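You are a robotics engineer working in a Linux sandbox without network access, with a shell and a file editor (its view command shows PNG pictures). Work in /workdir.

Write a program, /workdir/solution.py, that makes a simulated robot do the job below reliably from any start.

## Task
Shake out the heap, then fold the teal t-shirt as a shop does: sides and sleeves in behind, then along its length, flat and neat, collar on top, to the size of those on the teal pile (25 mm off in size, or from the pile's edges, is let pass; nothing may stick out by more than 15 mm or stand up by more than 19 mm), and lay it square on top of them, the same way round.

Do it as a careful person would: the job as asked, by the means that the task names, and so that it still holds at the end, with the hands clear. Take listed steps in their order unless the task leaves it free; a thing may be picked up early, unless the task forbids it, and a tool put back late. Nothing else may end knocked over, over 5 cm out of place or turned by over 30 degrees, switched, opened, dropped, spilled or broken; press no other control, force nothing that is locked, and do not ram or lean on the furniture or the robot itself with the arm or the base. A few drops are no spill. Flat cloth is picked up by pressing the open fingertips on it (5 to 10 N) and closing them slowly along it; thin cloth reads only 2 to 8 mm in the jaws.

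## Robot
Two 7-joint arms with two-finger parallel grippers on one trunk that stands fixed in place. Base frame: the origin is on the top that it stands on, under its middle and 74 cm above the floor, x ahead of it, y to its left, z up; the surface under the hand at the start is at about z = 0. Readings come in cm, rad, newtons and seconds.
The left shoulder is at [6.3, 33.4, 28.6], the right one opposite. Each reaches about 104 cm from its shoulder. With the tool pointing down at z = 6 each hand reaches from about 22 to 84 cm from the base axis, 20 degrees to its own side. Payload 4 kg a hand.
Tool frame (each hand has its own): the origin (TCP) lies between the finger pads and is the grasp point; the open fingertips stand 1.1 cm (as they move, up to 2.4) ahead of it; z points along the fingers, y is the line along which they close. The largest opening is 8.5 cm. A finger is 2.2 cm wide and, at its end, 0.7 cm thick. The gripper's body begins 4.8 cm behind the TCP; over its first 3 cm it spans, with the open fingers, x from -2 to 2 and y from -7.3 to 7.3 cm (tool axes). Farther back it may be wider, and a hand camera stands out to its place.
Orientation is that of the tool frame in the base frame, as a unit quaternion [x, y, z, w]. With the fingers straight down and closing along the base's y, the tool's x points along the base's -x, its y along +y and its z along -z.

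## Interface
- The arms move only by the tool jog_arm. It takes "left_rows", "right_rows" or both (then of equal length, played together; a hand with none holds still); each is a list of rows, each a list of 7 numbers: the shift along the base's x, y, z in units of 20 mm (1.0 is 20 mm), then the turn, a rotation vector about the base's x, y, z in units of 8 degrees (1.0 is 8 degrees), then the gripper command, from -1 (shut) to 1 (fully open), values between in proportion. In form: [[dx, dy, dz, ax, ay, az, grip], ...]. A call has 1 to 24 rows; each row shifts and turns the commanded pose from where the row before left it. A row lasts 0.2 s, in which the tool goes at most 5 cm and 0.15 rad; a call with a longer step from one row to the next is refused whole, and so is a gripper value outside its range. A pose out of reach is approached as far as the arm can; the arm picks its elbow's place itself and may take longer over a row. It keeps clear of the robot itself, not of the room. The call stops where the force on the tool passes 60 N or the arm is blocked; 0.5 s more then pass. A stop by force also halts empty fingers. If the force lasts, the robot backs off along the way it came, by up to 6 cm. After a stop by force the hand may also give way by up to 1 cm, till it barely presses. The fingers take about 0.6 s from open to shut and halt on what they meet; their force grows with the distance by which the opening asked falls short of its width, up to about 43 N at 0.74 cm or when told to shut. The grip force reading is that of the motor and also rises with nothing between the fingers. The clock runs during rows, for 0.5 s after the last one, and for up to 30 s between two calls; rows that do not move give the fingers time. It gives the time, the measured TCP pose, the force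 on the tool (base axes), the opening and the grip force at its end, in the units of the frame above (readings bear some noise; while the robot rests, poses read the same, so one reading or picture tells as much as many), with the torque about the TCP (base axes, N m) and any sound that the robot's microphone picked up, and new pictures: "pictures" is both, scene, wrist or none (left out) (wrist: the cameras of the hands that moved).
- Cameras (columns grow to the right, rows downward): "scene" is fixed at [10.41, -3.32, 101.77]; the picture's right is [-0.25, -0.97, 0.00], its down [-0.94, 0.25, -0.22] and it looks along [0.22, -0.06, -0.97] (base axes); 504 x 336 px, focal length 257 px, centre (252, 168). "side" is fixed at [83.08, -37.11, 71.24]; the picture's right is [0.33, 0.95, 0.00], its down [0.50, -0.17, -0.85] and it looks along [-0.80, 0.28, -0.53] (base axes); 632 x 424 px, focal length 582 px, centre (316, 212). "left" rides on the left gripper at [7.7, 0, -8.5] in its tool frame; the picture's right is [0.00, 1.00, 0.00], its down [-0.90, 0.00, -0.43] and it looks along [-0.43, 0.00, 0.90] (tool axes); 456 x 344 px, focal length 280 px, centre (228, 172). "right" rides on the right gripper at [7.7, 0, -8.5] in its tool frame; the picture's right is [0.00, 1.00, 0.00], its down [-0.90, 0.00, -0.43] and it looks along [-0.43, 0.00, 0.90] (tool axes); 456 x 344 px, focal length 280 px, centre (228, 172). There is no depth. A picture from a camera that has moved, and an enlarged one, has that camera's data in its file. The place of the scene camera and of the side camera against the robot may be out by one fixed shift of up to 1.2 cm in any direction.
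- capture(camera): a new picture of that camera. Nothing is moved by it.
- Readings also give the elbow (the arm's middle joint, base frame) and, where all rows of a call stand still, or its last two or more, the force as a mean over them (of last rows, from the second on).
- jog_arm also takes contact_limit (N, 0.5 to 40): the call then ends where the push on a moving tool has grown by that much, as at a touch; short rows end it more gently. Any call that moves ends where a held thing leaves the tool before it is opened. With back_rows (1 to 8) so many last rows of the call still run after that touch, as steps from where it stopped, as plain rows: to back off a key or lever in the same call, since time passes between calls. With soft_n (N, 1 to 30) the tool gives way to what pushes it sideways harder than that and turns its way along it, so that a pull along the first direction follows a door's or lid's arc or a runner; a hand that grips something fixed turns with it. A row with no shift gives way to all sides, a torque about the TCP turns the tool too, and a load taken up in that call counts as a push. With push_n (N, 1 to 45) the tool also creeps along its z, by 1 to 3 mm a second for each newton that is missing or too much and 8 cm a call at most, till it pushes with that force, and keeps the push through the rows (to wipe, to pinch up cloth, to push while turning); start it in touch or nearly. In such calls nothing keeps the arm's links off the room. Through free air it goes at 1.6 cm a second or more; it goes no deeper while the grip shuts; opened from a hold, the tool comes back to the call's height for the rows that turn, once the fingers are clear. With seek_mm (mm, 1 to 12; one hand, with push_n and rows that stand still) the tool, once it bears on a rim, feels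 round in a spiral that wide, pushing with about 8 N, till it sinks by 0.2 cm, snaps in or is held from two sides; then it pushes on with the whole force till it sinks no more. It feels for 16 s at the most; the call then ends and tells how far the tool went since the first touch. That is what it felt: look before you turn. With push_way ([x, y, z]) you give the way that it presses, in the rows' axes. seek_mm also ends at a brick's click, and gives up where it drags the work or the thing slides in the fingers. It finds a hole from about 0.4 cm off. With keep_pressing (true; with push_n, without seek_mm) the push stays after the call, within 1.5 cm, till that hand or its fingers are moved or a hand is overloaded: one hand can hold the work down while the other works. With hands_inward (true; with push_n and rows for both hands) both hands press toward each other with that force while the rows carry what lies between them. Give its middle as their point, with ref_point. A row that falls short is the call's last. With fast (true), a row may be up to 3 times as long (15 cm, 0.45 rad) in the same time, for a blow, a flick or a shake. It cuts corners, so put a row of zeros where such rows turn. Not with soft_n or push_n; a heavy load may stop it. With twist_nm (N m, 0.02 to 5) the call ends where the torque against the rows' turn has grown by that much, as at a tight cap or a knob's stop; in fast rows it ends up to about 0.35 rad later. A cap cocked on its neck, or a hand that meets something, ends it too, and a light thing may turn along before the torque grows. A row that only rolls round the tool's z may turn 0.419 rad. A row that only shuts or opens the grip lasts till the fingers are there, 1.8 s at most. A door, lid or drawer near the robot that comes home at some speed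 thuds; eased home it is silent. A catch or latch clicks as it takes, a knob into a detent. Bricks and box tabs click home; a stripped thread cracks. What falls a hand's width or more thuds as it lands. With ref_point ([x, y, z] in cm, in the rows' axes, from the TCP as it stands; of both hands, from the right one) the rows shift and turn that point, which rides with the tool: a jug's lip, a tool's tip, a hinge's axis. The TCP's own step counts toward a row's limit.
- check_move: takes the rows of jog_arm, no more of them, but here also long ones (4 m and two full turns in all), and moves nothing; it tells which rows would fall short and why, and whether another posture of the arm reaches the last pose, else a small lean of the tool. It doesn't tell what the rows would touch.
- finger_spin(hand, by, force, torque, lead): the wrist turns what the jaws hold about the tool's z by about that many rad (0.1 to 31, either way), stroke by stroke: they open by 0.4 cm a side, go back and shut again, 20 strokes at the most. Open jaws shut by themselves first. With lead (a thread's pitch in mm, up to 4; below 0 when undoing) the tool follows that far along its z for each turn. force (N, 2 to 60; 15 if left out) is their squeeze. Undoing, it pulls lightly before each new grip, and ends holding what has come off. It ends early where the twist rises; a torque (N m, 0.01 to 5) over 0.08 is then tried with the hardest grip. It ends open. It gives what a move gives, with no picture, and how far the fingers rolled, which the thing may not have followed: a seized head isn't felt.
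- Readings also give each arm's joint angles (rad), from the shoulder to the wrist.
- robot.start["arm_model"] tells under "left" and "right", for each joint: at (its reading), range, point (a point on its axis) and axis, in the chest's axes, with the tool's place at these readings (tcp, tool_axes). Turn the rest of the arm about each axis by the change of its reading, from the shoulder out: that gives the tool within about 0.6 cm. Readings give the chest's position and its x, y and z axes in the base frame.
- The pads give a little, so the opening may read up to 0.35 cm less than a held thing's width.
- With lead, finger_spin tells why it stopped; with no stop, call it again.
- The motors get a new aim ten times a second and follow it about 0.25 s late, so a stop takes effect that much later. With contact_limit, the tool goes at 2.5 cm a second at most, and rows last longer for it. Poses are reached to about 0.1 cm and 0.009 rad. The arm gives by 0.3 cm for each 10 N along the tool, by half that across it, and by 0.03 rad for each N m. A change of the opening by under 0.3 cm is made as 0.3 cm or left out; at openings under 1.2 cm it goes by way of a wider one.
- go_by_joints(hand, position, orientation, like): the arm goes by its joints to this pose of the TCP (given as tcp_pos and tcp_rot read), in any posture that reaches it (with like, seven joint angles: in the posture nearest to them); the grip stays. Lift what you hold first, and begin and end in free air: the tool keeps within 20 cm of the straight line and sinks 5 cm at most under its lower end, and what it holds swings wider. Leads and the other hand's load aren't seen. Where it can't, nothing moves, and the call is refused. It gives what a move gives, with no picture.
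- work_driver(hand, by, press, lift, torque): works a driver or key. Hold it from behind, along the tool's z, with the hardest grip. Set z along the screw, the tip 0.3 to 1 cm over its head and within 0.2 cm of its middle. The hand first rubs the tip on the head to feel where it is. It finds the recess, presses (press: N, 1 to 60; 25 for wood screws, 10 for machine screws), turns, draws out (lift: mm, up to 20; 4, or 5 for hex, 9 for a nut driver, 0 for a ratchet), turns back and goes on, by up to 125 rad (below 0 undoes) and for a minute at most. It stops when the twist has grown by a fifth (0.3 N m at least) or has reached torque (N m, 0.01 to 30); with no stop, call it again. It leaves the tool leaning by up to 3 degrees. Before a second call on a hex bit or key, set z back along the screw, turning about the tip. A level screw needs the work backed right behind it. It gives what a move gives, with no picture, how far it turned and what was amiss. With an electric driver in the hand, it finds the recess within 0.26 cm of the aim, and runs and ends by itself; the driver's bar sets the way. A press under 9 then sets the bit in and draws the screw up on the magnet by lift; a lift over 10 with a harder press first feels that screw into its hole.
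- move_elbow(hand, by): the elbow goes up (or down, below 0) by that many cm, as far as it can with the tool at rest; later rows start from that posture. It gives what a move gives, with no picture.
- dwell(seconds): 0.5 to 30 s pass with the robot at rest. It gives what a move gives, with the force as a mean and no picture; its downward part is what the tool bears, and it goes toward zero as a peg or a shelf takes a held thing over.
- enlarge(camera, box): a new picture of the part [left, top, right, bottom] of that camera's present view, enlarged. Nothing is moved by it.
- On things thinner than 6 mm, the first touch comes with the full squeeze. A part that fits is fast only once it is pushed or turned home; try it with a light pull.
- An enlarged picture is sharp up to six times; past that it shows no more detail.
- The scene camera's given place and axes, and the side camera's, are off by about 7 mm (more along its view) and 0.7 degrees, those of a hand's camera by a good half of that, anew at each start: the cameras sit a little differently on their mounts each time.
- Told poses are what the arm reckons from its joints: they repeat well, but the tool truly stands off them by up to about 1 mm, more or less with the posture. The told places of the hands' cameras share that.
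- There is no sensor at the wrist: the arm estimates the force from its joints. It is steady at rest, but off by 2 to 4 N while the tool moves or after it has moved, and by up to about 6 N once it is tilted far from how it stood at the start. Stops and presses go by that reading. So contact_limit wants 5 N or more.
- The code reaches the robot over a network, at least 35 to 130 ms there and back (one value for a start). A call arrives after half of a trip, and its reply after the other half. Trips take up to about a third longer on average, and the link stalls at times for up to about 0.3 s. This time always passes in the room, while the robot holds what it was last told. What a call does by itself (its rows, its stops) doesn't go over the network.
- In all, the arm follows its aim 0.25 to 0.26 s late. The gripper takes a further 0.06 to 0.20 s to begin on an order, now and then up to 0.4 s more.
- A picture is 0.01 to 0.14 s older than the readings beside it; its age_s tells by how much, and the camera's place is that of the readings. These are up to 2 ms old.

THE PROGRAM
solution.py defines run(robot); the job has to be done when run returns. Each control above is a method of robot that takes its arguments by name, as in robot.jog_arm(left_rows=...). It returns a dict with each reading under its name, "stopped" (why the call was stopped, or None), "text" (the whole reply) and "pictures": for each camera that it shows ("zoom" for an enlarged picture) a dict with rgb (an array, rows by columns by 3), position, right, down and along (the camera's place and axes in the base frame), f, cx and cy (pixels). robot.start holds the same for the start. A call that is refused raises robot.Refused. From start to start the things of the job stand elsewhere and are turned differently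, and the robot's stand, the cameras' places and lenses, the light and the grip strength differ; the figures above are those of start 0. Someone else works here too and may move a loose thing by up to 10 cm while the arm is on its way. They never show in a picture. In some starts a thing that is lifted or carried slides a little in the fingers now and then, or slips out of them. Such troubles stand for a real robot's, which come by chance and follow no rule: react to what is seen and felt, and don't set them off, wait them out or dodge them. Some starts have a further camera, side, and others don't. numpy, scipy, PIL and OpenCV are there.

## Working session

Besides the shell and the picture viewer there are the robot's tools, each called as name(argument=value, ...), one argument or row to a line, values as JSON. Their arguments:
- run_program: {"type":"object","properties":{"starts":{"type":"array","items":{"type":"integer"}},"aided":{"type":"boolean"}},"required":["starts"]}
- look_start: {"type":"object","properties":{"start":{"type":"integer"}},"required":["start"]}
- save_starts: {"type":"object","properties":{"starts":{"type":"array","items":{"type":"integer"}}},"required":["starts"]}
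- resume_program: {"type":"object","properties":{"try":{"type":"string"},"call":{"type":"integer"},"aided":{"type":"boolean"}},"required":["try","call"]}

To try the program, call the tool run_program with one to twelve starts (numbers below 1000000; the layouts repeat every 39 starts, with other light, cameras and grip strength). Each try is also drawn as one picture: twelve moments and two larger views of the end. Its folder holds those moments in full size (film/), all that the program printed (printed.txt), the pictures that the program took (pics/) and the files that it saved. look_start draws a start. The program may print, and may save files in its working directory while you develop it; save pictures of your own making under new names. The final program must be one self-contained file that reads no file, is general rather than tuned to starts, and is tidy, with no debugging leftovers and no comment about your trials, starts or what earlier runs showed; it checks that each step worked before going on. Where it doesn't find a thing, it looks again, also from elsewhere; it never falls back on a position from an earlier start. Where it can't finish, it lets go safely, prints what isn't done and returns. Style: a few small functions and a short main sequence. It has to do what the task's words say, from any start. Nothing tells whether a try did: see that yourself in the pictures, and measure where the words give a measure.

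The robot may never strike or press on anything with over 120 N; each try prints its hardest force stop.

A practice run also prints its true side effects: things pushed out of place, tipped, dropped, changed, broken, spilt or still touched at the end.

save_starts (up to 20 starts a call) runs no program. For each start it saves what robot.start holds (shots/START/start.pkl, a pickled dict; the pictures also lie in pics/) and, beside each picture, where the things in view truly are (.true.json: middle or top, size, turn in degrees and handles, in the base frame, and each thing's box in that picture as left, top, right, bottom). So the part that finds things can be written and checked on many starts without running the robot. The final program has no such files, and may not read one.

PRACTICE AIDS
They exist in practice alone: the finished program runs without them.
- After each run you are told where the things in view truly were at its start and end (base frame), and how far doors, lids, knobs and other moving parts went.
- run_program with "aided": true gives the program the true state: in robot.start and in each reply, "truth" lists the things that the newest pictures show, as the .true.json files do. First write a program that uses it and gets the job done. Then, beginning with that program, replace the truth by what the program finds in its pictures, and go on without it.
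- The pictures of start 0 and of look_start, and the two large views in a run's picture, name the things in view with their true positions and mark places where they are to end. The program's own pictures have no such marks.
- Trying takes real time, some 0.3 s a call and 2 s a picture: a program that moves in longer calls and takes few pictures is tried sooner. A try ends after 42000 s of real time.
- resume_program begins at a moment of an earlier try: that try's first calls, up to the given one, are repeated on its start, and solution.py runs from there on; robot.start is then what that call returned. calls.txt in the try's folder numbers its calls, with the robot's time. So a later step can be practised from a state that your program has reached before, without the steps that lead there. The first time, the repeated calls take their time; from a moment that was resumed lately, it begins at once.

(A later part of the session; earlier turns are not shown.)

```bash
cd /workdir; grep -n "PIC\|##" runs/016_start21/log.txt | cut -c1-200 | tail -32; cat tools/nth.py | head -30; cat tools/rp.py | head -40
```

```text
121:## hem ends=[67.2, 67.2]
126:## took widths=[0.2, 0.2]
133:## regrip opening=0.5
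134:## took widths=[0.2, 0.2]
135:105 PIC hemgrip_left [[20.0, -5.3, 0.8], [34.5, -6.9, 2.2], [27.6, -61.4, 2.5], [27.6, -58.4, 0.5]] neck [21.3, -70.9, 0.2] open 0.54 top 3.1 box [[35.0, -71.8, 1.4], [42.9, -9.6, 0.6], [14.0, -5.
136:106 PIC hemgrip_right [[20.0, -5.3, 0.8], [34.5, -6.9, 2.2], [27.6, -61.4, 2.5], [27.6, -58.4, 0.5]] neck [21.3, -70.9, 0.2] open 0.54 top 3.1 box [[35.0, -71.8, 1.4], [42.9, -9.6, 0.6], [14.0, -5
139:109 PIC fold_length_right [[32.0, -13.5, 19.4], [49.7, -17.0, 17.1], [43.0, -26.2, 2.5], [43.1, -23.2, 0.5]] neck [36.7, -35.8, 0.2] open 0.33 top 20.2 box [[50.4, -36.6, 1.8], [56.8, 0.4, 1.8], [
140:## collar neck=[37.8, -34.0, 0.0] heading=78.26 score=0.64 yellow=0.0
142:111 PIC hem_right [[29.3, -25.5, 2.6], [47.6, -29.5, 1.6], [43.0, -26.2, 2.4], [43.0, -23.4, 0.5]] neck [36.7, -35.9, 0.2] open 0.31 top 4.9 box [[50.5, -36.6, 1.7], [56.2, -4.5, 0.9], [26.9, 0.6,
147:116 PIC fold_length-look_at_packet_left [[29.0, -27.6, 1.5], [47.8, -29.5, 1.8], [43.0, -26.3, 2.4], [43.0, -23.4, 0.5]] neck [36.6, -35.9, 0.2] open 0.31 top 4.9 box [[50.3, -36.9, 1.0], [56.2, -
148:## packet box={middle=[38.9, -19.0, 0.0] heading=80.54 length=37.38 width=30.33}
149:## slide off=[-2.1, 6.5, 0.0] turn=-84.62
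155:122 PIC slide_beside_pile-look_at_packet_left [[27.4, -3.9, 1.5], [27.9, -23.0, 1.1], [30.3, -17.7, 2.3], [33.1, -17.5, 0.5]] neck [20.1, -12.7, 0.2] open 0.31 top 4.2 box [[53.5, -28.4, 0.9], [55
156:## packet box={middle=[37.1, -13.4, 0.0] heading=-2.86 length=36.94 width=30.34}
157:## slide off=[-0.3, 0.9, 0.0] turn=-1.22
158:## edges far_hand=right widths=[28.8, 30.1] edges=[-14.6, -14.9]
163:## took widths=[0.5, 0.4]
164:127 PIC grip_left [[27.4, -3.9, 1.5], [27.9, -22.4, 0.4], [30.2, -17.5, 2.1], [33.1, -17.4, 0.5]] neck [20.0, -12.6, 0.2] open 0.3 top 4.7 box [[54.3, -26.3, 0.4], [55.1, 1.1, 2.0], [22.4, 1.3, 0.
165:128 PIC grip_right [[27.4, -3.9, 1.5], [27.9, -22.4, 0.4], [30.2, -17.5, 2.1], [33.1, -17.4, 0.5]] neck [20.0, -12.6, 0.2] open 0.3 top 4.7 box [[54.3, -26.3, 0.4], [55.1, 1.1, 2.0], [22.4, 1.3, 0
167:130 PIC roll_scene [[27.9, -4.6, 1.4], [29.1, 1.2, 19.6], [32.2, 1.2, 11.8], [35.3, -2.1, 10.1]] neck [22.2, -1.2, 6.6] open 0.1 top 24.6 box [[18.9, -6.6, 1.7], [55.8, -3.6, 3.7], [55.0, 3.7, 1.5
168:131 PIC roll_side [[27.9, -4.6, 1.4], [29.1, 1.1, 19.6], [32.3, 1.2, 11.7], [35.5, -2.4, 10.1]] neck [22.1, -1.4, 6.7] open 0.11 top 24.5 box [[18.9, -6.7, 1.6], [55.8, -3.6, 3.7], [55.0, 3.7, 1.5
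170:133 PIC put_side [[29.3, 5.5, 3.7], [30.8, 29.7, 4.7], [34.8, 21.9, 4.4], [38.3, 17.1, 4.4]] neck [23.4, 17.0, 4.1] open 0.29 top 8.8 box [[25.6, 3.0, 2.1], [57.7, 5.8, 3.7], [58.5, 29.9, 5.6], [2
171:134 PIC put_left [[29.3, 5.5, 3.7], [30.8, 29.7, 4.7], [34.8, 21.9, 4.4], [38.3, 17.1, 4.4]] neck [23.4, 17.0, 4.1] open 0.29 top 8.8 box [[25.6, 3.0, 2.0], [57.7, 5.8, 3.7], [58.5, 29.9, 5.6], [2
172:135 PIC put_right [[29.3, 5.5, 3.7], [30.8, 29.7, 4.7], [34.8, 21.9, 4.4], [38.3, 17.1, 4.4]] neck [23.4, 17.0, 4.1] open 0.29 top 8.8 box [[25.6, 3.0, 2.1], [57.7, 5.8, 3.7], [58.5, 29.9, 5.6], [
177:140 PIC end0_left [[29.4, 5.5, 3.7], [30.8, 29.9, 5.2], [34.9, 22.0, 4.4], [38.3, 17.1, 4.4]] neck [23.6, 17.2, 4.1] open 0.32 top 8.0 box [[25.9, 3.4, 2.4], [57.7, 5.8, 3.6], [57.8, 34.8, 4.6], [
179:142 PIC end1_left [[29.4, 5.5, 3.7], [30.8, 29.9, 5.2], [34.9, 22.0, 4.4], [38.3, 17.1, 4.4]] neck [23.6, 17.2, 4.1] open 0.32 top 8.0 box [[25.9, 3.4, 2.4], [57.7, 5.8, 3.6], [57.8, 34.8, 4.6], [
180:143 PIC end_side [[29.4, 5.5, 3.7], [30.8, 29.9, 5.2], [34.9, 22.0, 4.4], [38.3, 17.1, 4.4]] neck [23.6, 17.2, 4.1] open 0.32 top 8.0 box [[25.9, 3.4, 2.4], [57.7, 5.8, 3.6], [57.8, 34.8, 4.6], [2
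183:146 PIC endlow_right [[29.4, 5.5, 3.7], [30.8, 29.9, 5.2], [34.9, 22.0, 4.4], [38.3, 17.1, 4.4]] neck [23.6, 17.2, 4.1] open 0.32 top 8.0 box [[25.9, 3.4, 2.4], [57.7, 5.8, 3.6], [57.8, 34.8, 4.6]
192:155 PIC pat0_left [[29.4, 5.5, 3.5], [30.7, 29.9, 5.2], [34.9, 22.0, 4.4], [38.3, 17.1, 4.4]] neck [23.6, 17.3, 4.1] open 0.32 top 7.9 box [[25.9, 3.5, 2.1], [57.7, 5.8, 4.9], [57.7, 34.7, 4.4], [
194:157 PIC pat1_left [[29.4, 5.5, 3.5], [30.7, 29.9, 5.2], [34.9, 22.0, 4.4], [38.3, 17.1, 4.4]] neck [23.6, 17.3, 4.1] open 0.32 top 7.9 box [[25.9, 3.5, 2.1], [57.7, 5.8, 4.9], [57.7, 34.7, 4.4], [
195:158 PIC pat_side [[29.4, 5.5, 3.5], [30.7, 29.9, 5.2], [34.9, 22.0, 4.4], [38.3, 17.1, 4.4]] neck [23.6, 17.3, 4.1] open 0.32 top 7.9 box [[25.9, 3.5, 2.1], [57.7, 5.8, 4.9], [57.7, 34.7, 4.4], [2
198:161 PIC patlow_right [[29.4, 5.5, 3.5], [30.7, 29.9, 5.2], [34.9, 22.0, 4.4], [38.3, 17.1, 4.4]] neck [23.6, 17.3, 4.1] open 0.32 top 7.9 box [[25.9, 3.5, 2.1], [57.7, 5.8, 4.9], [57.7, 34.7, 4.4]
# nth.py out ncol scale run sids tagregex index [crop l,t,r,b]
import sys,os,re; sys.path.insert(0,os.path.dirname(__file__))
from rp import *
out,n,sc,run,ss,pat,idx=sys.argv[1],int(sys.argv[2]),float(sys.argv[3]),sys.argv[4],sys.argv[5],sys.argv[6],int(sys.argv[7])
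crop=list(map(float,sys.argv[8].split(','))) if len(sys.argv)>8 else (0,0,1,1)
ims=[]
for sid in (sids(run) if ss=='all' else ss.split(',')):
    L=[p for p in pics(run,sid) if re.search(pat,p[0])]
    if not L or idx>=len(L): continue
    tag,f,t=L[idx]; c=load(f); k=sc*456/c['rgb'].shape[1]
    im=np.ascontiguousarray(cv2.resize(c['rgb'],None,fx=k,fy=k,interpolation=cv2.INTER_AREA if k<1 else cv2.INTER_CUBIC))
    for i,p in enumerate(project(c,p)*k for p in ((t['own_corners']+[t['neck']]) if t else [])):
        if np.abs(p).max()<3000: cv2.circle(im,(int(p[0]),int(p[1])),2,[(255,0,0),(255,128,0),(255,0,255),(80,80,255),(255,255,255)][i],-1)
    h,w=im.shape[:2]; im=np.ascontiguousarray(im[int(crop[1]*h):int(crop[3]*h),int(crop[0]*w):int(crop[2]*w)])
    cv2.putText(im,f"{sid} {tag[-22:]} top={t['top'] if t else ''}",(3,14),0,0.45,(255,255,0),1); ims.append(im)
save(out,tile(ims,n))
import sys,glob,os,re,json; sys.path.insert(0,os.path.dirname(__file__))
from common import *
def pics(run,sid):
    d=f'/workdir/runs/{int(run):03d}_start{sid}'
    files=sorted(f for f in glob.glob(d+'/pics/*.png') if not os.path.basename(f).startswith('000'))
    files.sort(key=lambda f:int(os.path.basename(f).split('_')[0]))
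    lines=[l for l in open(d+'/log.txt') if ' PIC ' in l]
    out=[]
    for f,l in zip(files,lines):
        m=re.match(r'(\d+) PIC (\S+) ?(.*)',l.strip()); t=None
        if m.group(3):
            mm=re.match(r'(\[\[.*?\]\]) neck (\[.*?\]) open (\S+) top (\S+) box (\[\[.*\]\])',m.group(3))
            if mm: t=dict(own_corners=json.loads(mm.group(1)),neck=json.loads(mm.group(2)),open=float(mm.group(3)),top=float(mm.group(4)),box=json.loads(mm.group(5)))
        out.append((m.group(2),f,t))
    return out
def sids(run): return sorted(int(f.split('start')[-1]) for f in glob.glob(f'/workdir/runs/{int(run):03d}_start*'))
if __name__=='__main__':
    # rp.py out ncol scale mode run sids(,|all) tagregex
    out,n,sc,mode,run,ss,pat=sys.argv[1],int(sys.argv[2]),float(sys.argv[3]),sys.argv[4],sys.argv[5],sys.argv[6],sys.argv[7]
    ims=[]
    for sid in (sids(run) if ss=='all' else ss.split(',')):
        for tag,f,t in pics(run,sid):
            if not re.search(pat,tag): continue
            c=load(f); pts=(t['own_corners']+[t['neck']]) if t else []
            if mode=='ortho':
                res=0.25/sc; im=ortho(c,0,85,-75,35,res); uv=[((35-p[1])/res,(85-p[0])/res) for p in pts]; im=grid(im,85,35,res)
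            else:
                k=sc*456/c['rgb'].shape[1]
                im=np.ascontiguousarray(cv2.resize(c['rgb'],None,fx=k,fy=k,interpolation=cv2.INTER_AREA if k<1 else cv2.INTER_CUBIC)); uv=[project(c,p)*k for p in pts]
            for i,p in enumerate(uv):
                if np.abs(p).max()<3000: cv2.circle(im,(int(p[0]),int(p[1])),2,[(255,0,0),(255,128,0),(255,0,255),(80,80,255),(255,255,255)][i],-1)
            cv2.putText(im,f"{sid} {tag} top={t['top'] if t else ''}",(3,14),0,0.45,(255,255,0),1)
            ims.append(im)
    save(out,tile(ims,n))
```

```bash
cd /workdir; for s in 0 19 21 12 2 7 25 8 6 13 23 30; do echo "== $s"; grep -E "## (strip|hem|packet|slide|edges|took)|TROUBLE|SHORT" runs/016_start$s/log.txt | awk '/strip/{f=1} f' | cut -c1-170; done
```

```text
== 0
## strip widths=[25.9, 26.4, 26.9, 29.4, 30.2] mids=[1.1, 1.3, 1.3, 0.4, -0.3]
## hem ends=[67.5, 68.1]
## took widths=[0.4, 0.4]
## packet box={middle=[37.9, -12.0, 0.0] heading=80.64 length=36.26 width=30.22}
## slide off=[-1.1, 3.9, 0.0] turn=-80.64
TROUBLE stopped in row 3 (left hand): the held thing left the tool; the commanded pose is now the measured one
== 19
## strip widths=[22.5, 23.0, 24.7, 28.4, 28.6] mids=[1.2, 1.5, 0.9, -0.6, -0.8]
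## hem ends=[68.5, 68.9]
## took widths=[0.4, 0.5]
## packet box={middle=[39.6, -4.1, 0.0] heading=84.56 length=35.1 width=30.39}
## slide off=[4.2, 12.3, 0.0] turn=-81.83
## packet box={middle=[42.1, 9.7, 0.0] heading=-1.71 length=38.85 width=31.23}
## slide off=[1.7, -1.5, 0.0] turn=4.44
## packet box={middle=[43.4, 9.6, 0.0] heading=-2.63 length=39.64 width=31.21}
## slide off=[0.5, -1.3, 0.0] turn=5.36
## packet box={middle=[43.4, 9.4, 0.0] heading=-1.35 length=39.47 width=30.92}
## edges far_hand=left widths=[24.5, 26.8] edges=[-12.3, -15.6]
## took widths=[0.6, 0.4]
== 21
## strip widths=[25.2, 22.9, 25.6, 28.0, 28.7] mids=[0.8, 2.2, 0.7, -1.9, -2.9]
## hem ends=[67.2, 67.2]
## took widths=[0.2, 0.2]
## took widths=[0.2, 0.2]
## packet box={middle=[38.9, -19.0, 0.0] heading=80.54 length=37.38 width=30.33}
## slide off=[-2.1, 6.5, 0.0] turn=-84.62
## packet box={middle=[37.1, -13.4, 0.0] heading=-2.86 length=36.94 width=30.34}
## slide off=[-0.3, 0.9, 0.0] turn=-1.22
## edges far_hand=right widths=[28.8, 30.1] edges=[-14.6, -14.9]
## took widths=[0.5, 0.4]
== 12
## strip widths=[26.0, 23.3, 26.0, 27.8, 28.8] mids=[-0.7, 1.0, 0.1, -0.6, -0.9]
## hem ends=[67.2, 68.3]
## took widths=[0.4, 0.4]
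## packet box={middle=[40.8, -4.9, 0.0] heading=86.01 length=36.14 width=29.32}
## slide off=[1.7, 4.1, 0.0] turn=-83.15
TROUBLE stopped in row 3 (left hand): the held thing left the tool; the commanded pose is now the measured one
== 2
## strip widths=[26.1, 24.3, 25.5, 27.3, 27.2] mids=[-0.7, 0.2, -0.6, -2.3, -2.6]
## hem ends=[67.8, 64.2]
## took widths=[0.2, 0.2]
## took widths=[0.2, 0.2]
## packet box={middle=[41.9, 1.0, 0.0] heading=84.05 length=36.61 width=30.76}
## slide off=[7.1, 6.0, 0.0] turn=-79.29
## packet box={middle=[49.7, 6.1, 0.0] heading=6.58 length=36.22 width=30.62}
## slide off=[-0.6, 0.9, 0.0] turn=-1.82
## edges far_hand=left widths=[30.0, 28.5] edges=[-15.2, -13.4]
## took widths=[0.3, 0.4]
== 7
## strip widths=[27.4, 28.0, 28.0, 25.9, 24.4] mids=[0.2, -0.2, -0.1, -1.5, -2.1]
## hem ends=[67.2, 66.8]
## took widths=[0.4, 0.4]
## packet box={middle=[40.4, -7.3, 0.0] heading=75.96 length=35.65 width=28.89}
## slide off=[7.4, 6.5, 0.0] turn=-70.77
## packet box={middle=[47.4, -0.5, 0.0] heading=6.61 length=35.67 width=28.9}
## slide off=[0.3, -0.3, 0.0] turn=-1.42
## edges far_hand=left widths=[29.1, 28.1] edges=[-14.6, -14.3]
## took widths=[0.7, 0.6]
== 25
## strip widths=[25.7, 24.0, 26.4, 25.5, 24.9] mids=[-0.5, 0.6, -0.9, -3.0, -3.6]
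## hem ends=[68.3, 68.9]
## took widths=[0.6, 0.7]
## packet box={middle=[38.8, -0.0, 0.0] heading=84.29 length=35.82 width=29.25}
## slide off=[4.8, 3.5, 0.0] turn=-84.29
## packet box={middle=[43.8, 4.0, 0.0] heading=0.0 length=34.8 width=28.5}
## slide off=[-0.1, -0.6, 0.0] turn=-0.0
## edges far_hand=left widths=[28.7, 28.3] edges=[-14.2, -14.1]
## took widths=[0.6, 0.4]
== 8
## strip widths=[28.3, 27.6, 27.4, 24.0, 22.5] mids=[-0.7, -0.5, -0.8, -2.7, -3.2]
## hem ends=[68.2, 68.3]
## took widths=[0.4, 0.6]
## packet box={middle=[40.2, -4.6, 0.0] heading=70.02 length=36.22 width=28.71}
## slide off=[9.8, 9.2, 0.0] turn=-70.02
TROUBLE stopped in row 3 (left hand): the held thing left the tool; the commanded pose is now the measured one
== 6
## strip widths=[27.5, 27.3, 26.9, 29.0, 28.4] mids=[0.2, -0.1, 0.2, -1.5, -2.3]
## hem ends=[67.8, 65.1]
## took widths=[0.2, 0.2]
## took widths=[0.2, 0.2]
## took widths=[0.2, 0.4]
## packet box={middle=[43.4, 0.1, 0.0] heading=83.93 length=36.81 width=32.51}
## slide off=[8.3, 5.3, 0.0] turn=-83.93
## packet box={middle=[51.3, 4.3, 0.0] heading=1.17 length=36.81 width=32.09}
## slide off=[0.5, 1.1, 0.0] turn=-1.17
## edges far_hand=left widths=[32.0, 29.0] edges=[-16.0, -14.3]
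## took widths=[0.4, 0.6]
== 13
## strip widths=[28.2, 28.3, 27.7, 27.4, 27.1] mids=[-0.0, -0.2, -0.1, -1.6, -2.3]
## hem ends=[69.0, 68.2]
## took widths=[0.2, 0.2]
## took widths=[0.2, 0.4]
## packet box={middle=[39.9, -16.6, 0.0] heading=81.87 length=37.42 width=29.57}
## slide off=[13.5, 6.5, 0.0] turn=-75.24
## packet box={middle=[53.8, -11.3, 0.0] heading=8.25 length=37.02 width=29.59}
## slide off=[-0.3, 1.1, 0.0] turn=-1.61
## edges far_hand=right widths=[28.6, 28.7] edges=[-14.7, -14.6]
## took widths=[0.4, 0.3]
== 23
## strip widths=[27.0, 26.7, 26.7, 27.4, 27.8] mids=[0.0, -0.0, 0.1, -1.6, -2.5]
## hem ends=[68.6, 68.4]
## took widths=[0.7, 0.7]
## packet box={middle=[43.1, -16.7, 0.0] heading=85.43 length=34.69 width=28.84}
## slide off=[8.1, 5.1, 0.0] turn=-85.43
## packet box={middle=[51.6, -11.0, 0.0] heading=-0.0 length=34.2 width=28.5}
## slide off=[-0.5, -0.7, 0.0] turn=-0.0
## edges far_hand=right widths=[28.0, 28.6] edges=[-13.8, -14.1]
## took widths=[0.4, 0.5]
== 30
## strip widths=[26.2, 26.8, 26.8, 27.7, 27.7] mids=[-1.3, -1.3, -1.2, -0.7, -1.1]
## hem ends=[67.7, 68.0]
## took widths=[0.3, 0.3]
## packet box={middle=[41.4, -7.8, 0.0] heading=89.17 length=37.65 width=29.87}
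## slide off=[2.3, 5.3, 0.0] turn=-98.42
TROUBLE stopped in row 3 (left hand): the held thing left the tool; the commanded pose is now the measured one
```

```bash
cd /workdir; python tools/nth.py view/a.png 4 0.95 016 all 'overview_right' -1; python tools/nth.py view/b.png 4 0.95 016 all 'fold_length-look_at_packet' 0;  python tools/nth.py view/c.png 4 0.95 016 all 'slide_beside_pile-look' 0; python tools/nth.py view/d.png 4 0.95 016 all 'end0' 0
```

```text
(no output)
```

View /workdir/view/a.png

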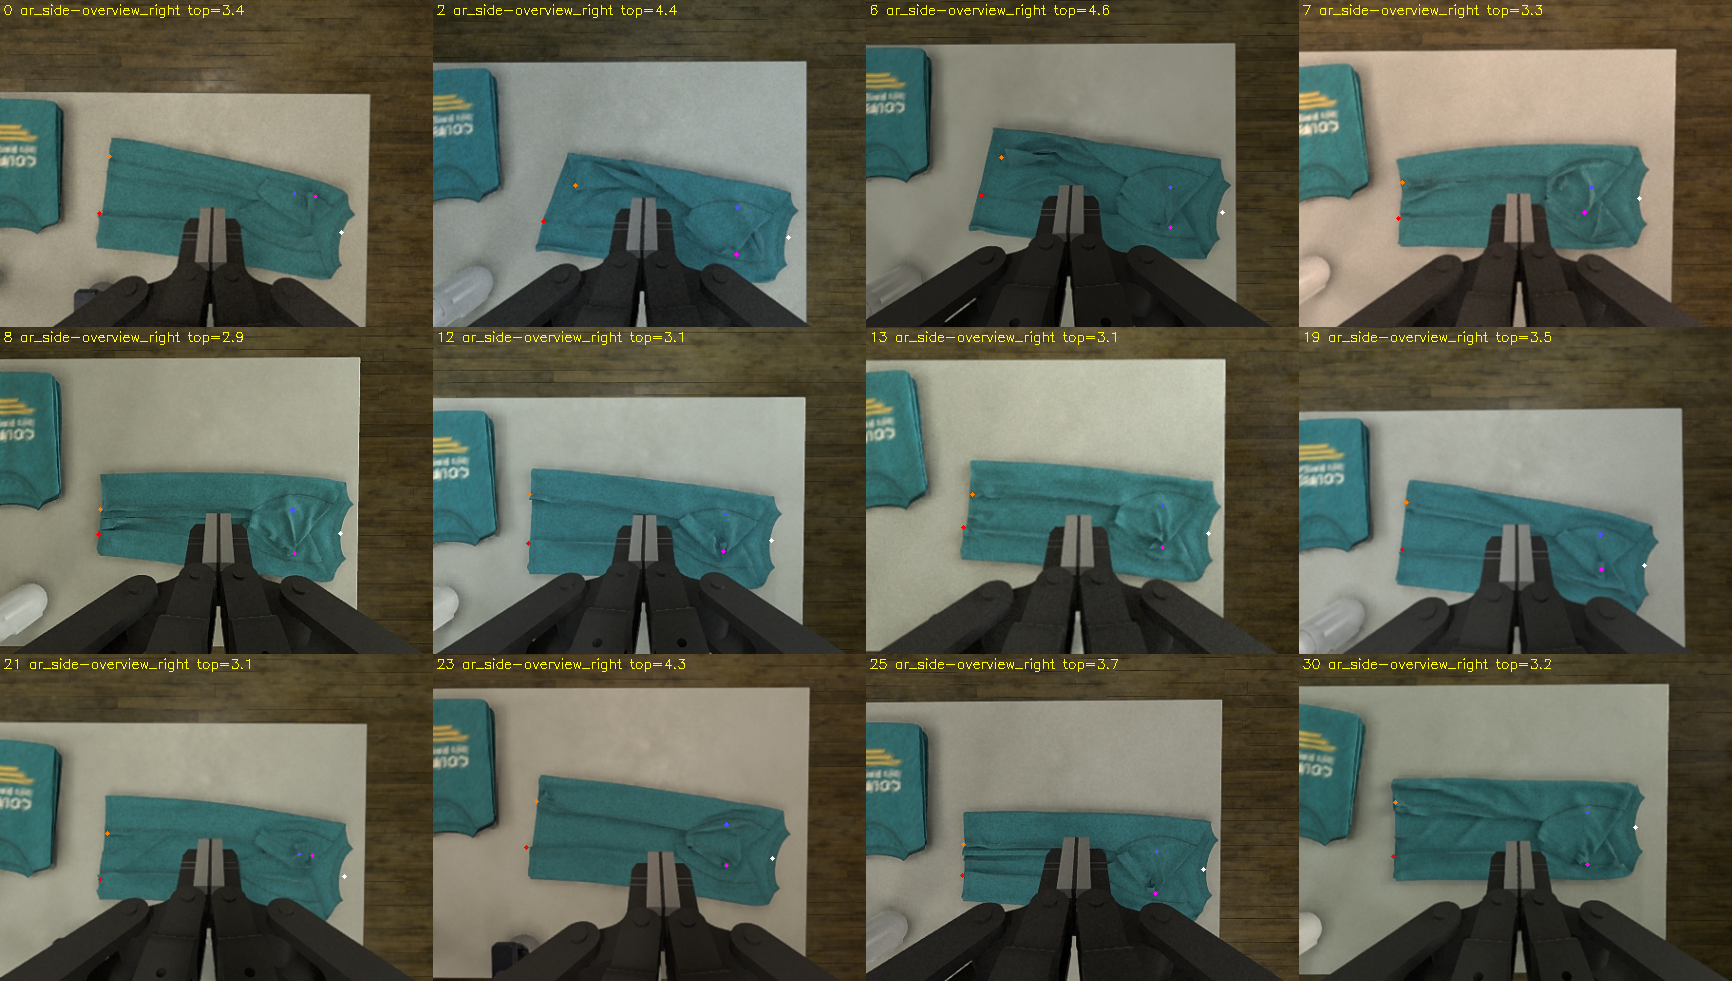

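View /workdir/view/b.png

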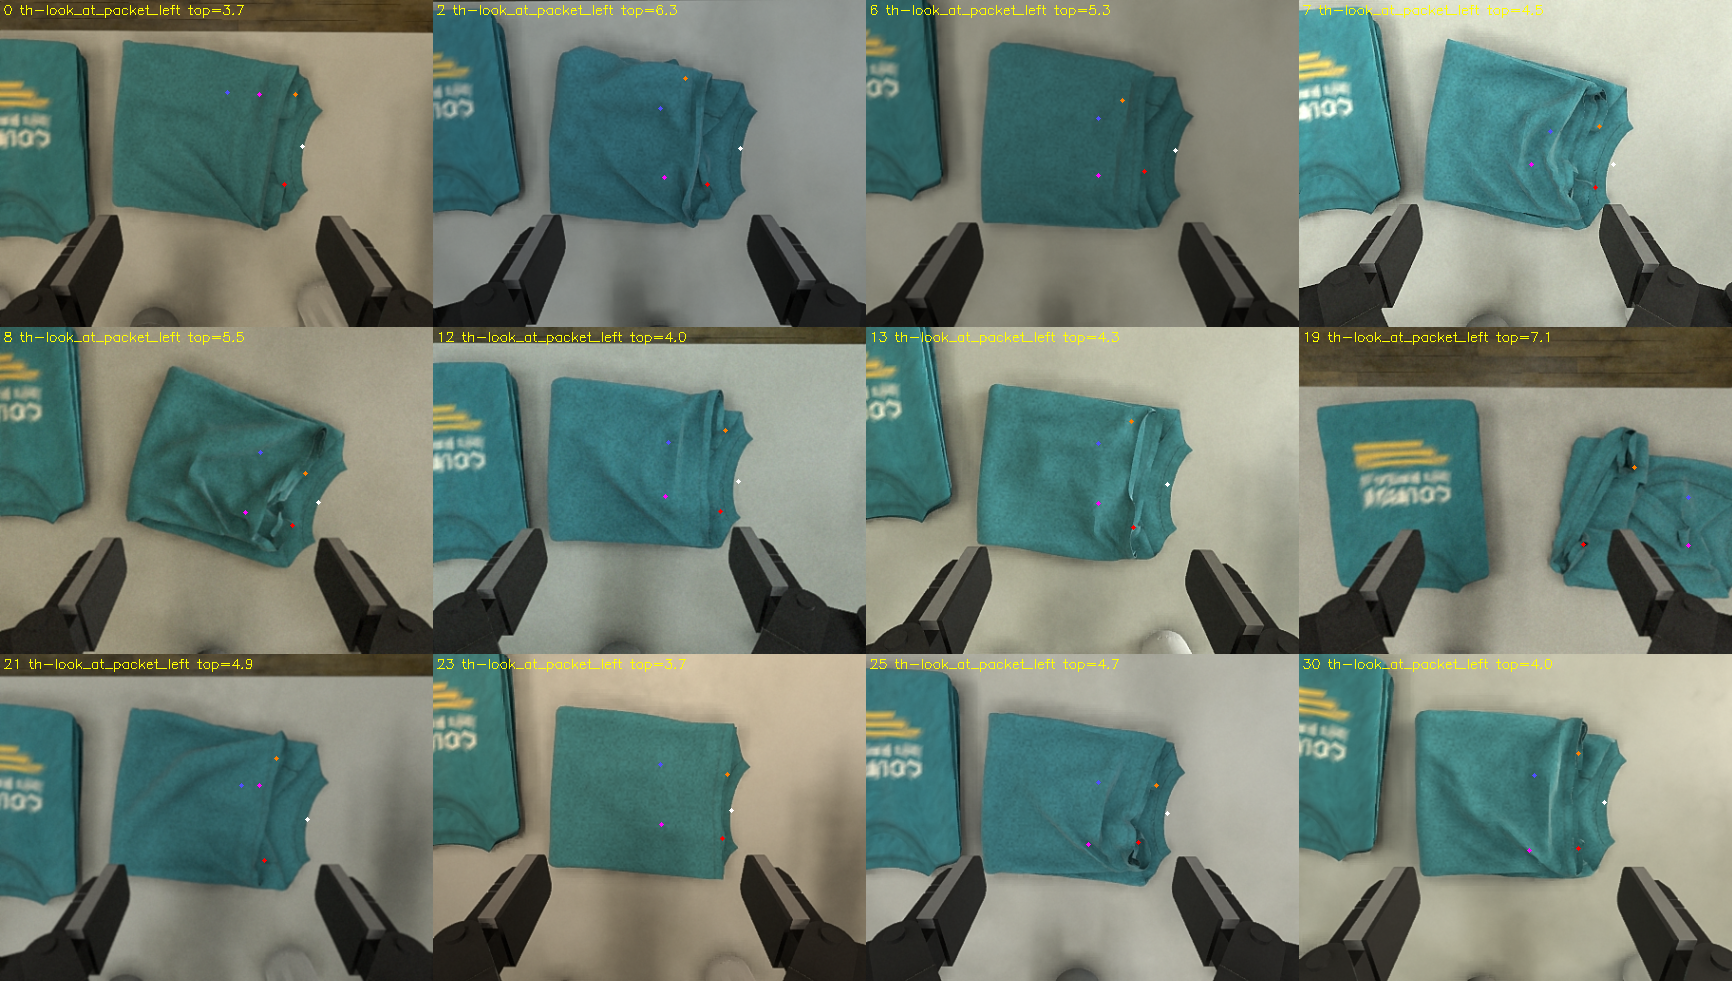

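View /workdir/view/c.png

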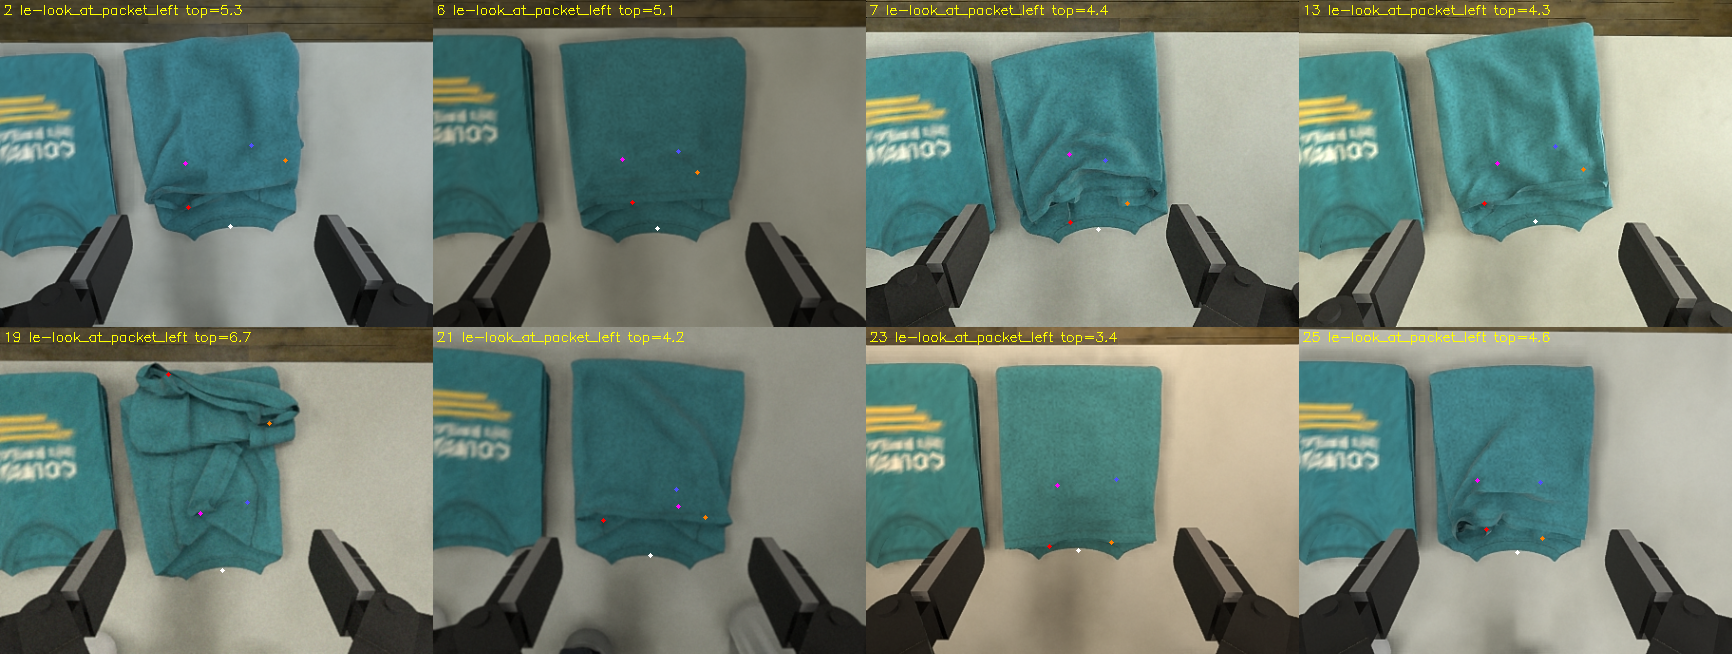

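View /workdir/view/d.png

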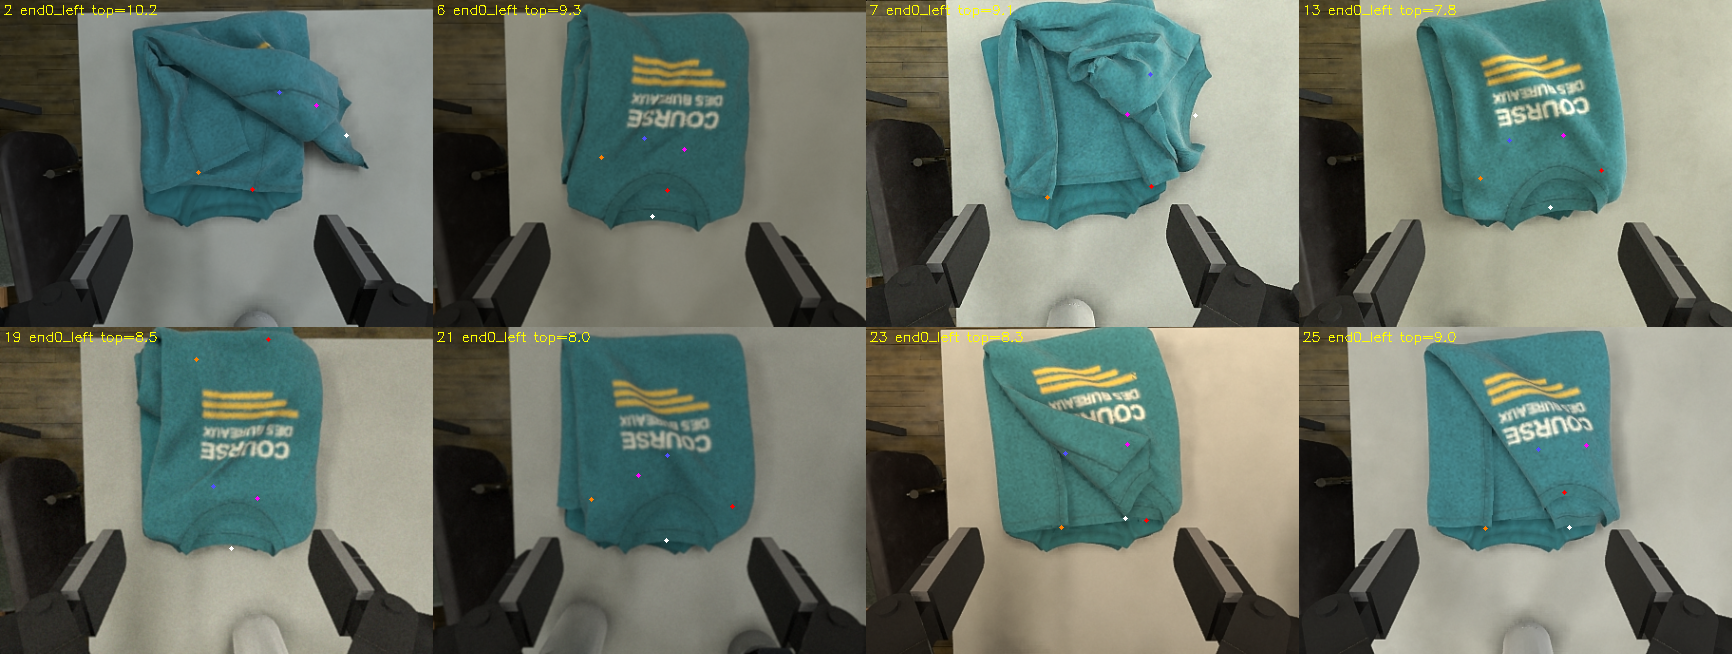

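```bash
cd /workdir; python tools/rp.py view/a.png 6 0.68 raw 016 6,13,21,23,7,25 '^grip_|roll_scene|put_left|put_right|endlow'; python tools/rp.py view/b.png 6 0.68 raw 016 0,12,23,30,19,13,7,25,8,21 'hemgrip|fold_length_right'; for s in 0 19 21 12 2 7 25 8 6 13 23 30; do echo "== $s"; awk '/## strip/{f=1} f' runs/016_start$s/log.txt | grep -E "fold_length.*t=" | sed -E 's/^([0-9]+) (\S+) t.*\| (\[[^]]*\]) F\[[^]]*\] w(\S+) \| (\[[^]]*\]) F\[[^]]*\] w(\S+)(.*)/\4,\6\7/' | tr '\n' ' '; echo; done
```

```text
== 0
8.48/0.0,0.0/34.3  5.0/0.0,5.04/0.0  5.0/0.1,5.04/0.0  0.48/11.4,0.4/42.8  0.36/42.7,0.4/43.1  0.36/42.6,0.4/42.9  0.36/43.2,0.4/42.6  0.36/42.8,0.4/43.2  2.04/0.1,2.0/0.1  2.04/0.0,2.0/0.0  8.52/0.1,8.48/0.0  8.52/0.1,8.48/0.1  
== 19
8.51/0.2,0.0/24.9  5.0/0.1,5.04/0.0  5.0/0.1,5.04/0.1  0.65/4.4,0.61/7.4  0.61/3.3,0.61/6.7  0.36/30.9,0.47/31.0  0.36/30.8,0.4/30.9  0.36/30.8,0.4/30.7  0.36/30.5,0.44/30.7  1.96/0.1,1.99/0.0  1.96/0.0,2.03/0.2  8.51/0.0,8.47/0.0  8.51/0.1,8.47/0.1  
== 21
8.53/0.0,0.0/31.4  4.03/0.1,4.0/0.3  4.03/0.0,4.0/0.0  0.25/39.8,0.15/39.9  0.25/40.2,4.99/0.0  0.25/39.9,4.99/0.0  0.25/39.3,4.99/0.0  0.25/39.9,4.99/0.1  0.25/39.5,0.31/4.1  0.25/40.4,0.25/39.8  0.25/39.9,0.25/39.6  0.25/39.8,0.25/39.6  0.25/40.1,0.19/39.9  2.05/0.0,2.01/0.1  2.05/0.0,2.01/0.0  8.53/0.0,8.49/0.0  8.53/0.1,8.49/0.0  
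== 12
8.52/0.1,0.0/27.9  5.01/0.1,5.04/0.0  5.01/0.0,5.04/0.1  0.6/13.1,0.44/36.4  0.44/36.1,0.44/36.0  0.4/35.2,0.4/35.7  0.4/35.7,0.4/35.2  0.44/36.2,0.4/35.3  2.04/0.0,2.0/0.0  2.04/0.1,2.0/0.0  8.52/0.1,8.52/0.1  8.52/0.0,8.52/0.0  
== 2
8.53/0.2,0.0/23.8  5.05/0.0,4.97/0.0  5.05/0.1,4.97/0.1  0.24/29.7,0.19/28.3  0.24/29.8,6.05/0.1  0.24/29.4,6.05/0.3  0.24/29.9,6.08/0.2  0.24/30.4,6.08/0.1  0.24/29.8,0.24/27.9  0.24/30.0,0.24/28.2  0.24/30.1,0.24/28.4  0.24/29.7,0.24/28.2  2.05/0.1,1.97/0.0  2.05/0.0,1.97/0.1  8.53/0.0,8.53/0.0  8.53/0.1,8.53/0.1  
== 7
8.52/0.0,0.0/25.4  5.04/0.1,5.04/0.1  5.04/0.1,5.04/0.0  0.48/14.2,0.55/5.3  0.41/31.3,0.55/4.8  0.41/30.3,0.43/30.9  0.41/30.7,0.41/30.5  0.41/31.4,0.41/30.7  0.41/30.2,0.41/30.8  1.99/0.0,1.99/0.1  1.99/0.1,1.99/0.0  8.52/0.0,8.52/0.2  8.52/0.1,8.52/0.1  
== 25
8.51/0.1,0.0/20.7  5.0/0.1,4.96/0.1  5.0/0.1,4.96/0.1  0.84/7.1,0.68/18.8  0.61/26.4,0.68/18.8  0.61/26.2,0.65/17.4  0.61/25.3,0.61/17.0  0.61/25.9,0.61/16.8  1.99/0.0,1.99/0.1  1.99/0.2,1.99/0.1  8.51/0.1,8.51/0.0  8.51/0.1,8.51/0.0  
== 8
8.48/0.1,0.0/18.0  5.0/0.0,5.04/0.1  5.0/0.0,5.04/0.1  0.68/3.1,0.59/20.2  0.43/17.7,0.59/19.6  0.43/17.1,0.56/18.3  0.43/17.1,0.52/18.2  0.43/17.2,0.52/18.8  2.03/0.1,2.03/0.1  2.03/0.1,2.03/0.1  8.48/0.1,8.51/0.1  8.48/0.0,8.51/0.0  
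== 6
8.5/0.1,0.0/25.5  5.04/0.1,5.04/0.0  5.04/0.1,5.04/0.1  0.24/34.3,0.21/34.7  0.24/35.0,6.09/0.0  0.24/34.4,6.09/0.1  0.24/35.0,6.09/0.1  0.24/34.5,6.09/0.1  0.24/35.0,0.45/4.7  0.24/34.7,0.17/34.8  0.24/35.2,7.03/0.0  0.24/34.7,7.03/0.3  0.24/34.5,7.03/0.0  0.24/35.1,7.03/0.1  0.24/35.4,0.66/3.4  0.24/34.6,0.35/35.1  0.24/34.7,0.32/35.2  0.24/35.3,0.32/34.6  0.24/34.5,0.32/34.9  2.03/0.0,2.03/0.1  2.03/0.0,2.03/0.1  8.5/0.1,8.5/0.0  8.5/0.0,8.5/0.1  
== 13
8.52/0.1,0.0/27.0  4.04/0.1,4.0/0.1  4.04/0.1,4.0/0.1  0.2/35.6,0.2/5.5  0.2/36.8,0.16/35.6  4.96/0.0,5.0/0.1  4.96/0.1,5.0/0.1  4.96/0.0,5.0/0.0  4.96/0.1,5.0/0.0  0.44/6.5,0.44/35.6  0.24/36.1,0.44/36.1  0.2/36.1,0.4/35.4  0.2/35.7,0.4/35.4  0.2/35.4,0.44/35.8  2.0/0.0,2.04/0.0  2.0/0.1,2.04/0.1  8.52/0.0,8.52/0.1  8.52/0.0,8.52/0.0  
== 23
8.52/0.1,0.0/20.9  5.0/0.1,4.96/0.0  5.0/0.2,4.96/0.0  0.68/16.9,0.72/15.0  0.68/17.7,0.72/15.0  0.68/17.5,0.68/18.5  0.64/16.4,0.68/18.2  0.64/15.9,0.64/17.4  0.64/16.8,0.64/17.7  2.04/0.0,1.96/0.0  2.04/0.0,1.96/0.0  8.52/0.0,8.52/0.1  8.52/0.1,8.52/0.1  
== 30
8.52/0.0,0.0/29.6  5.03/0.0,5.03/0.0  5.03/0.0,5.03/0.3  0.48/9.1,0.32/12.6  0.27/37.8,0.27/37.2  0.27/37.9,0.27/37.7  0.27/37.9,0.27/37.7  0.27/37.9,0.27/37.8  1.96/0.1,1.96/0.1  2.01/0.0,1.96/0.0  8.52/0.1,8.52/0.2  8.52/0.1,8.52/0.0  
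```

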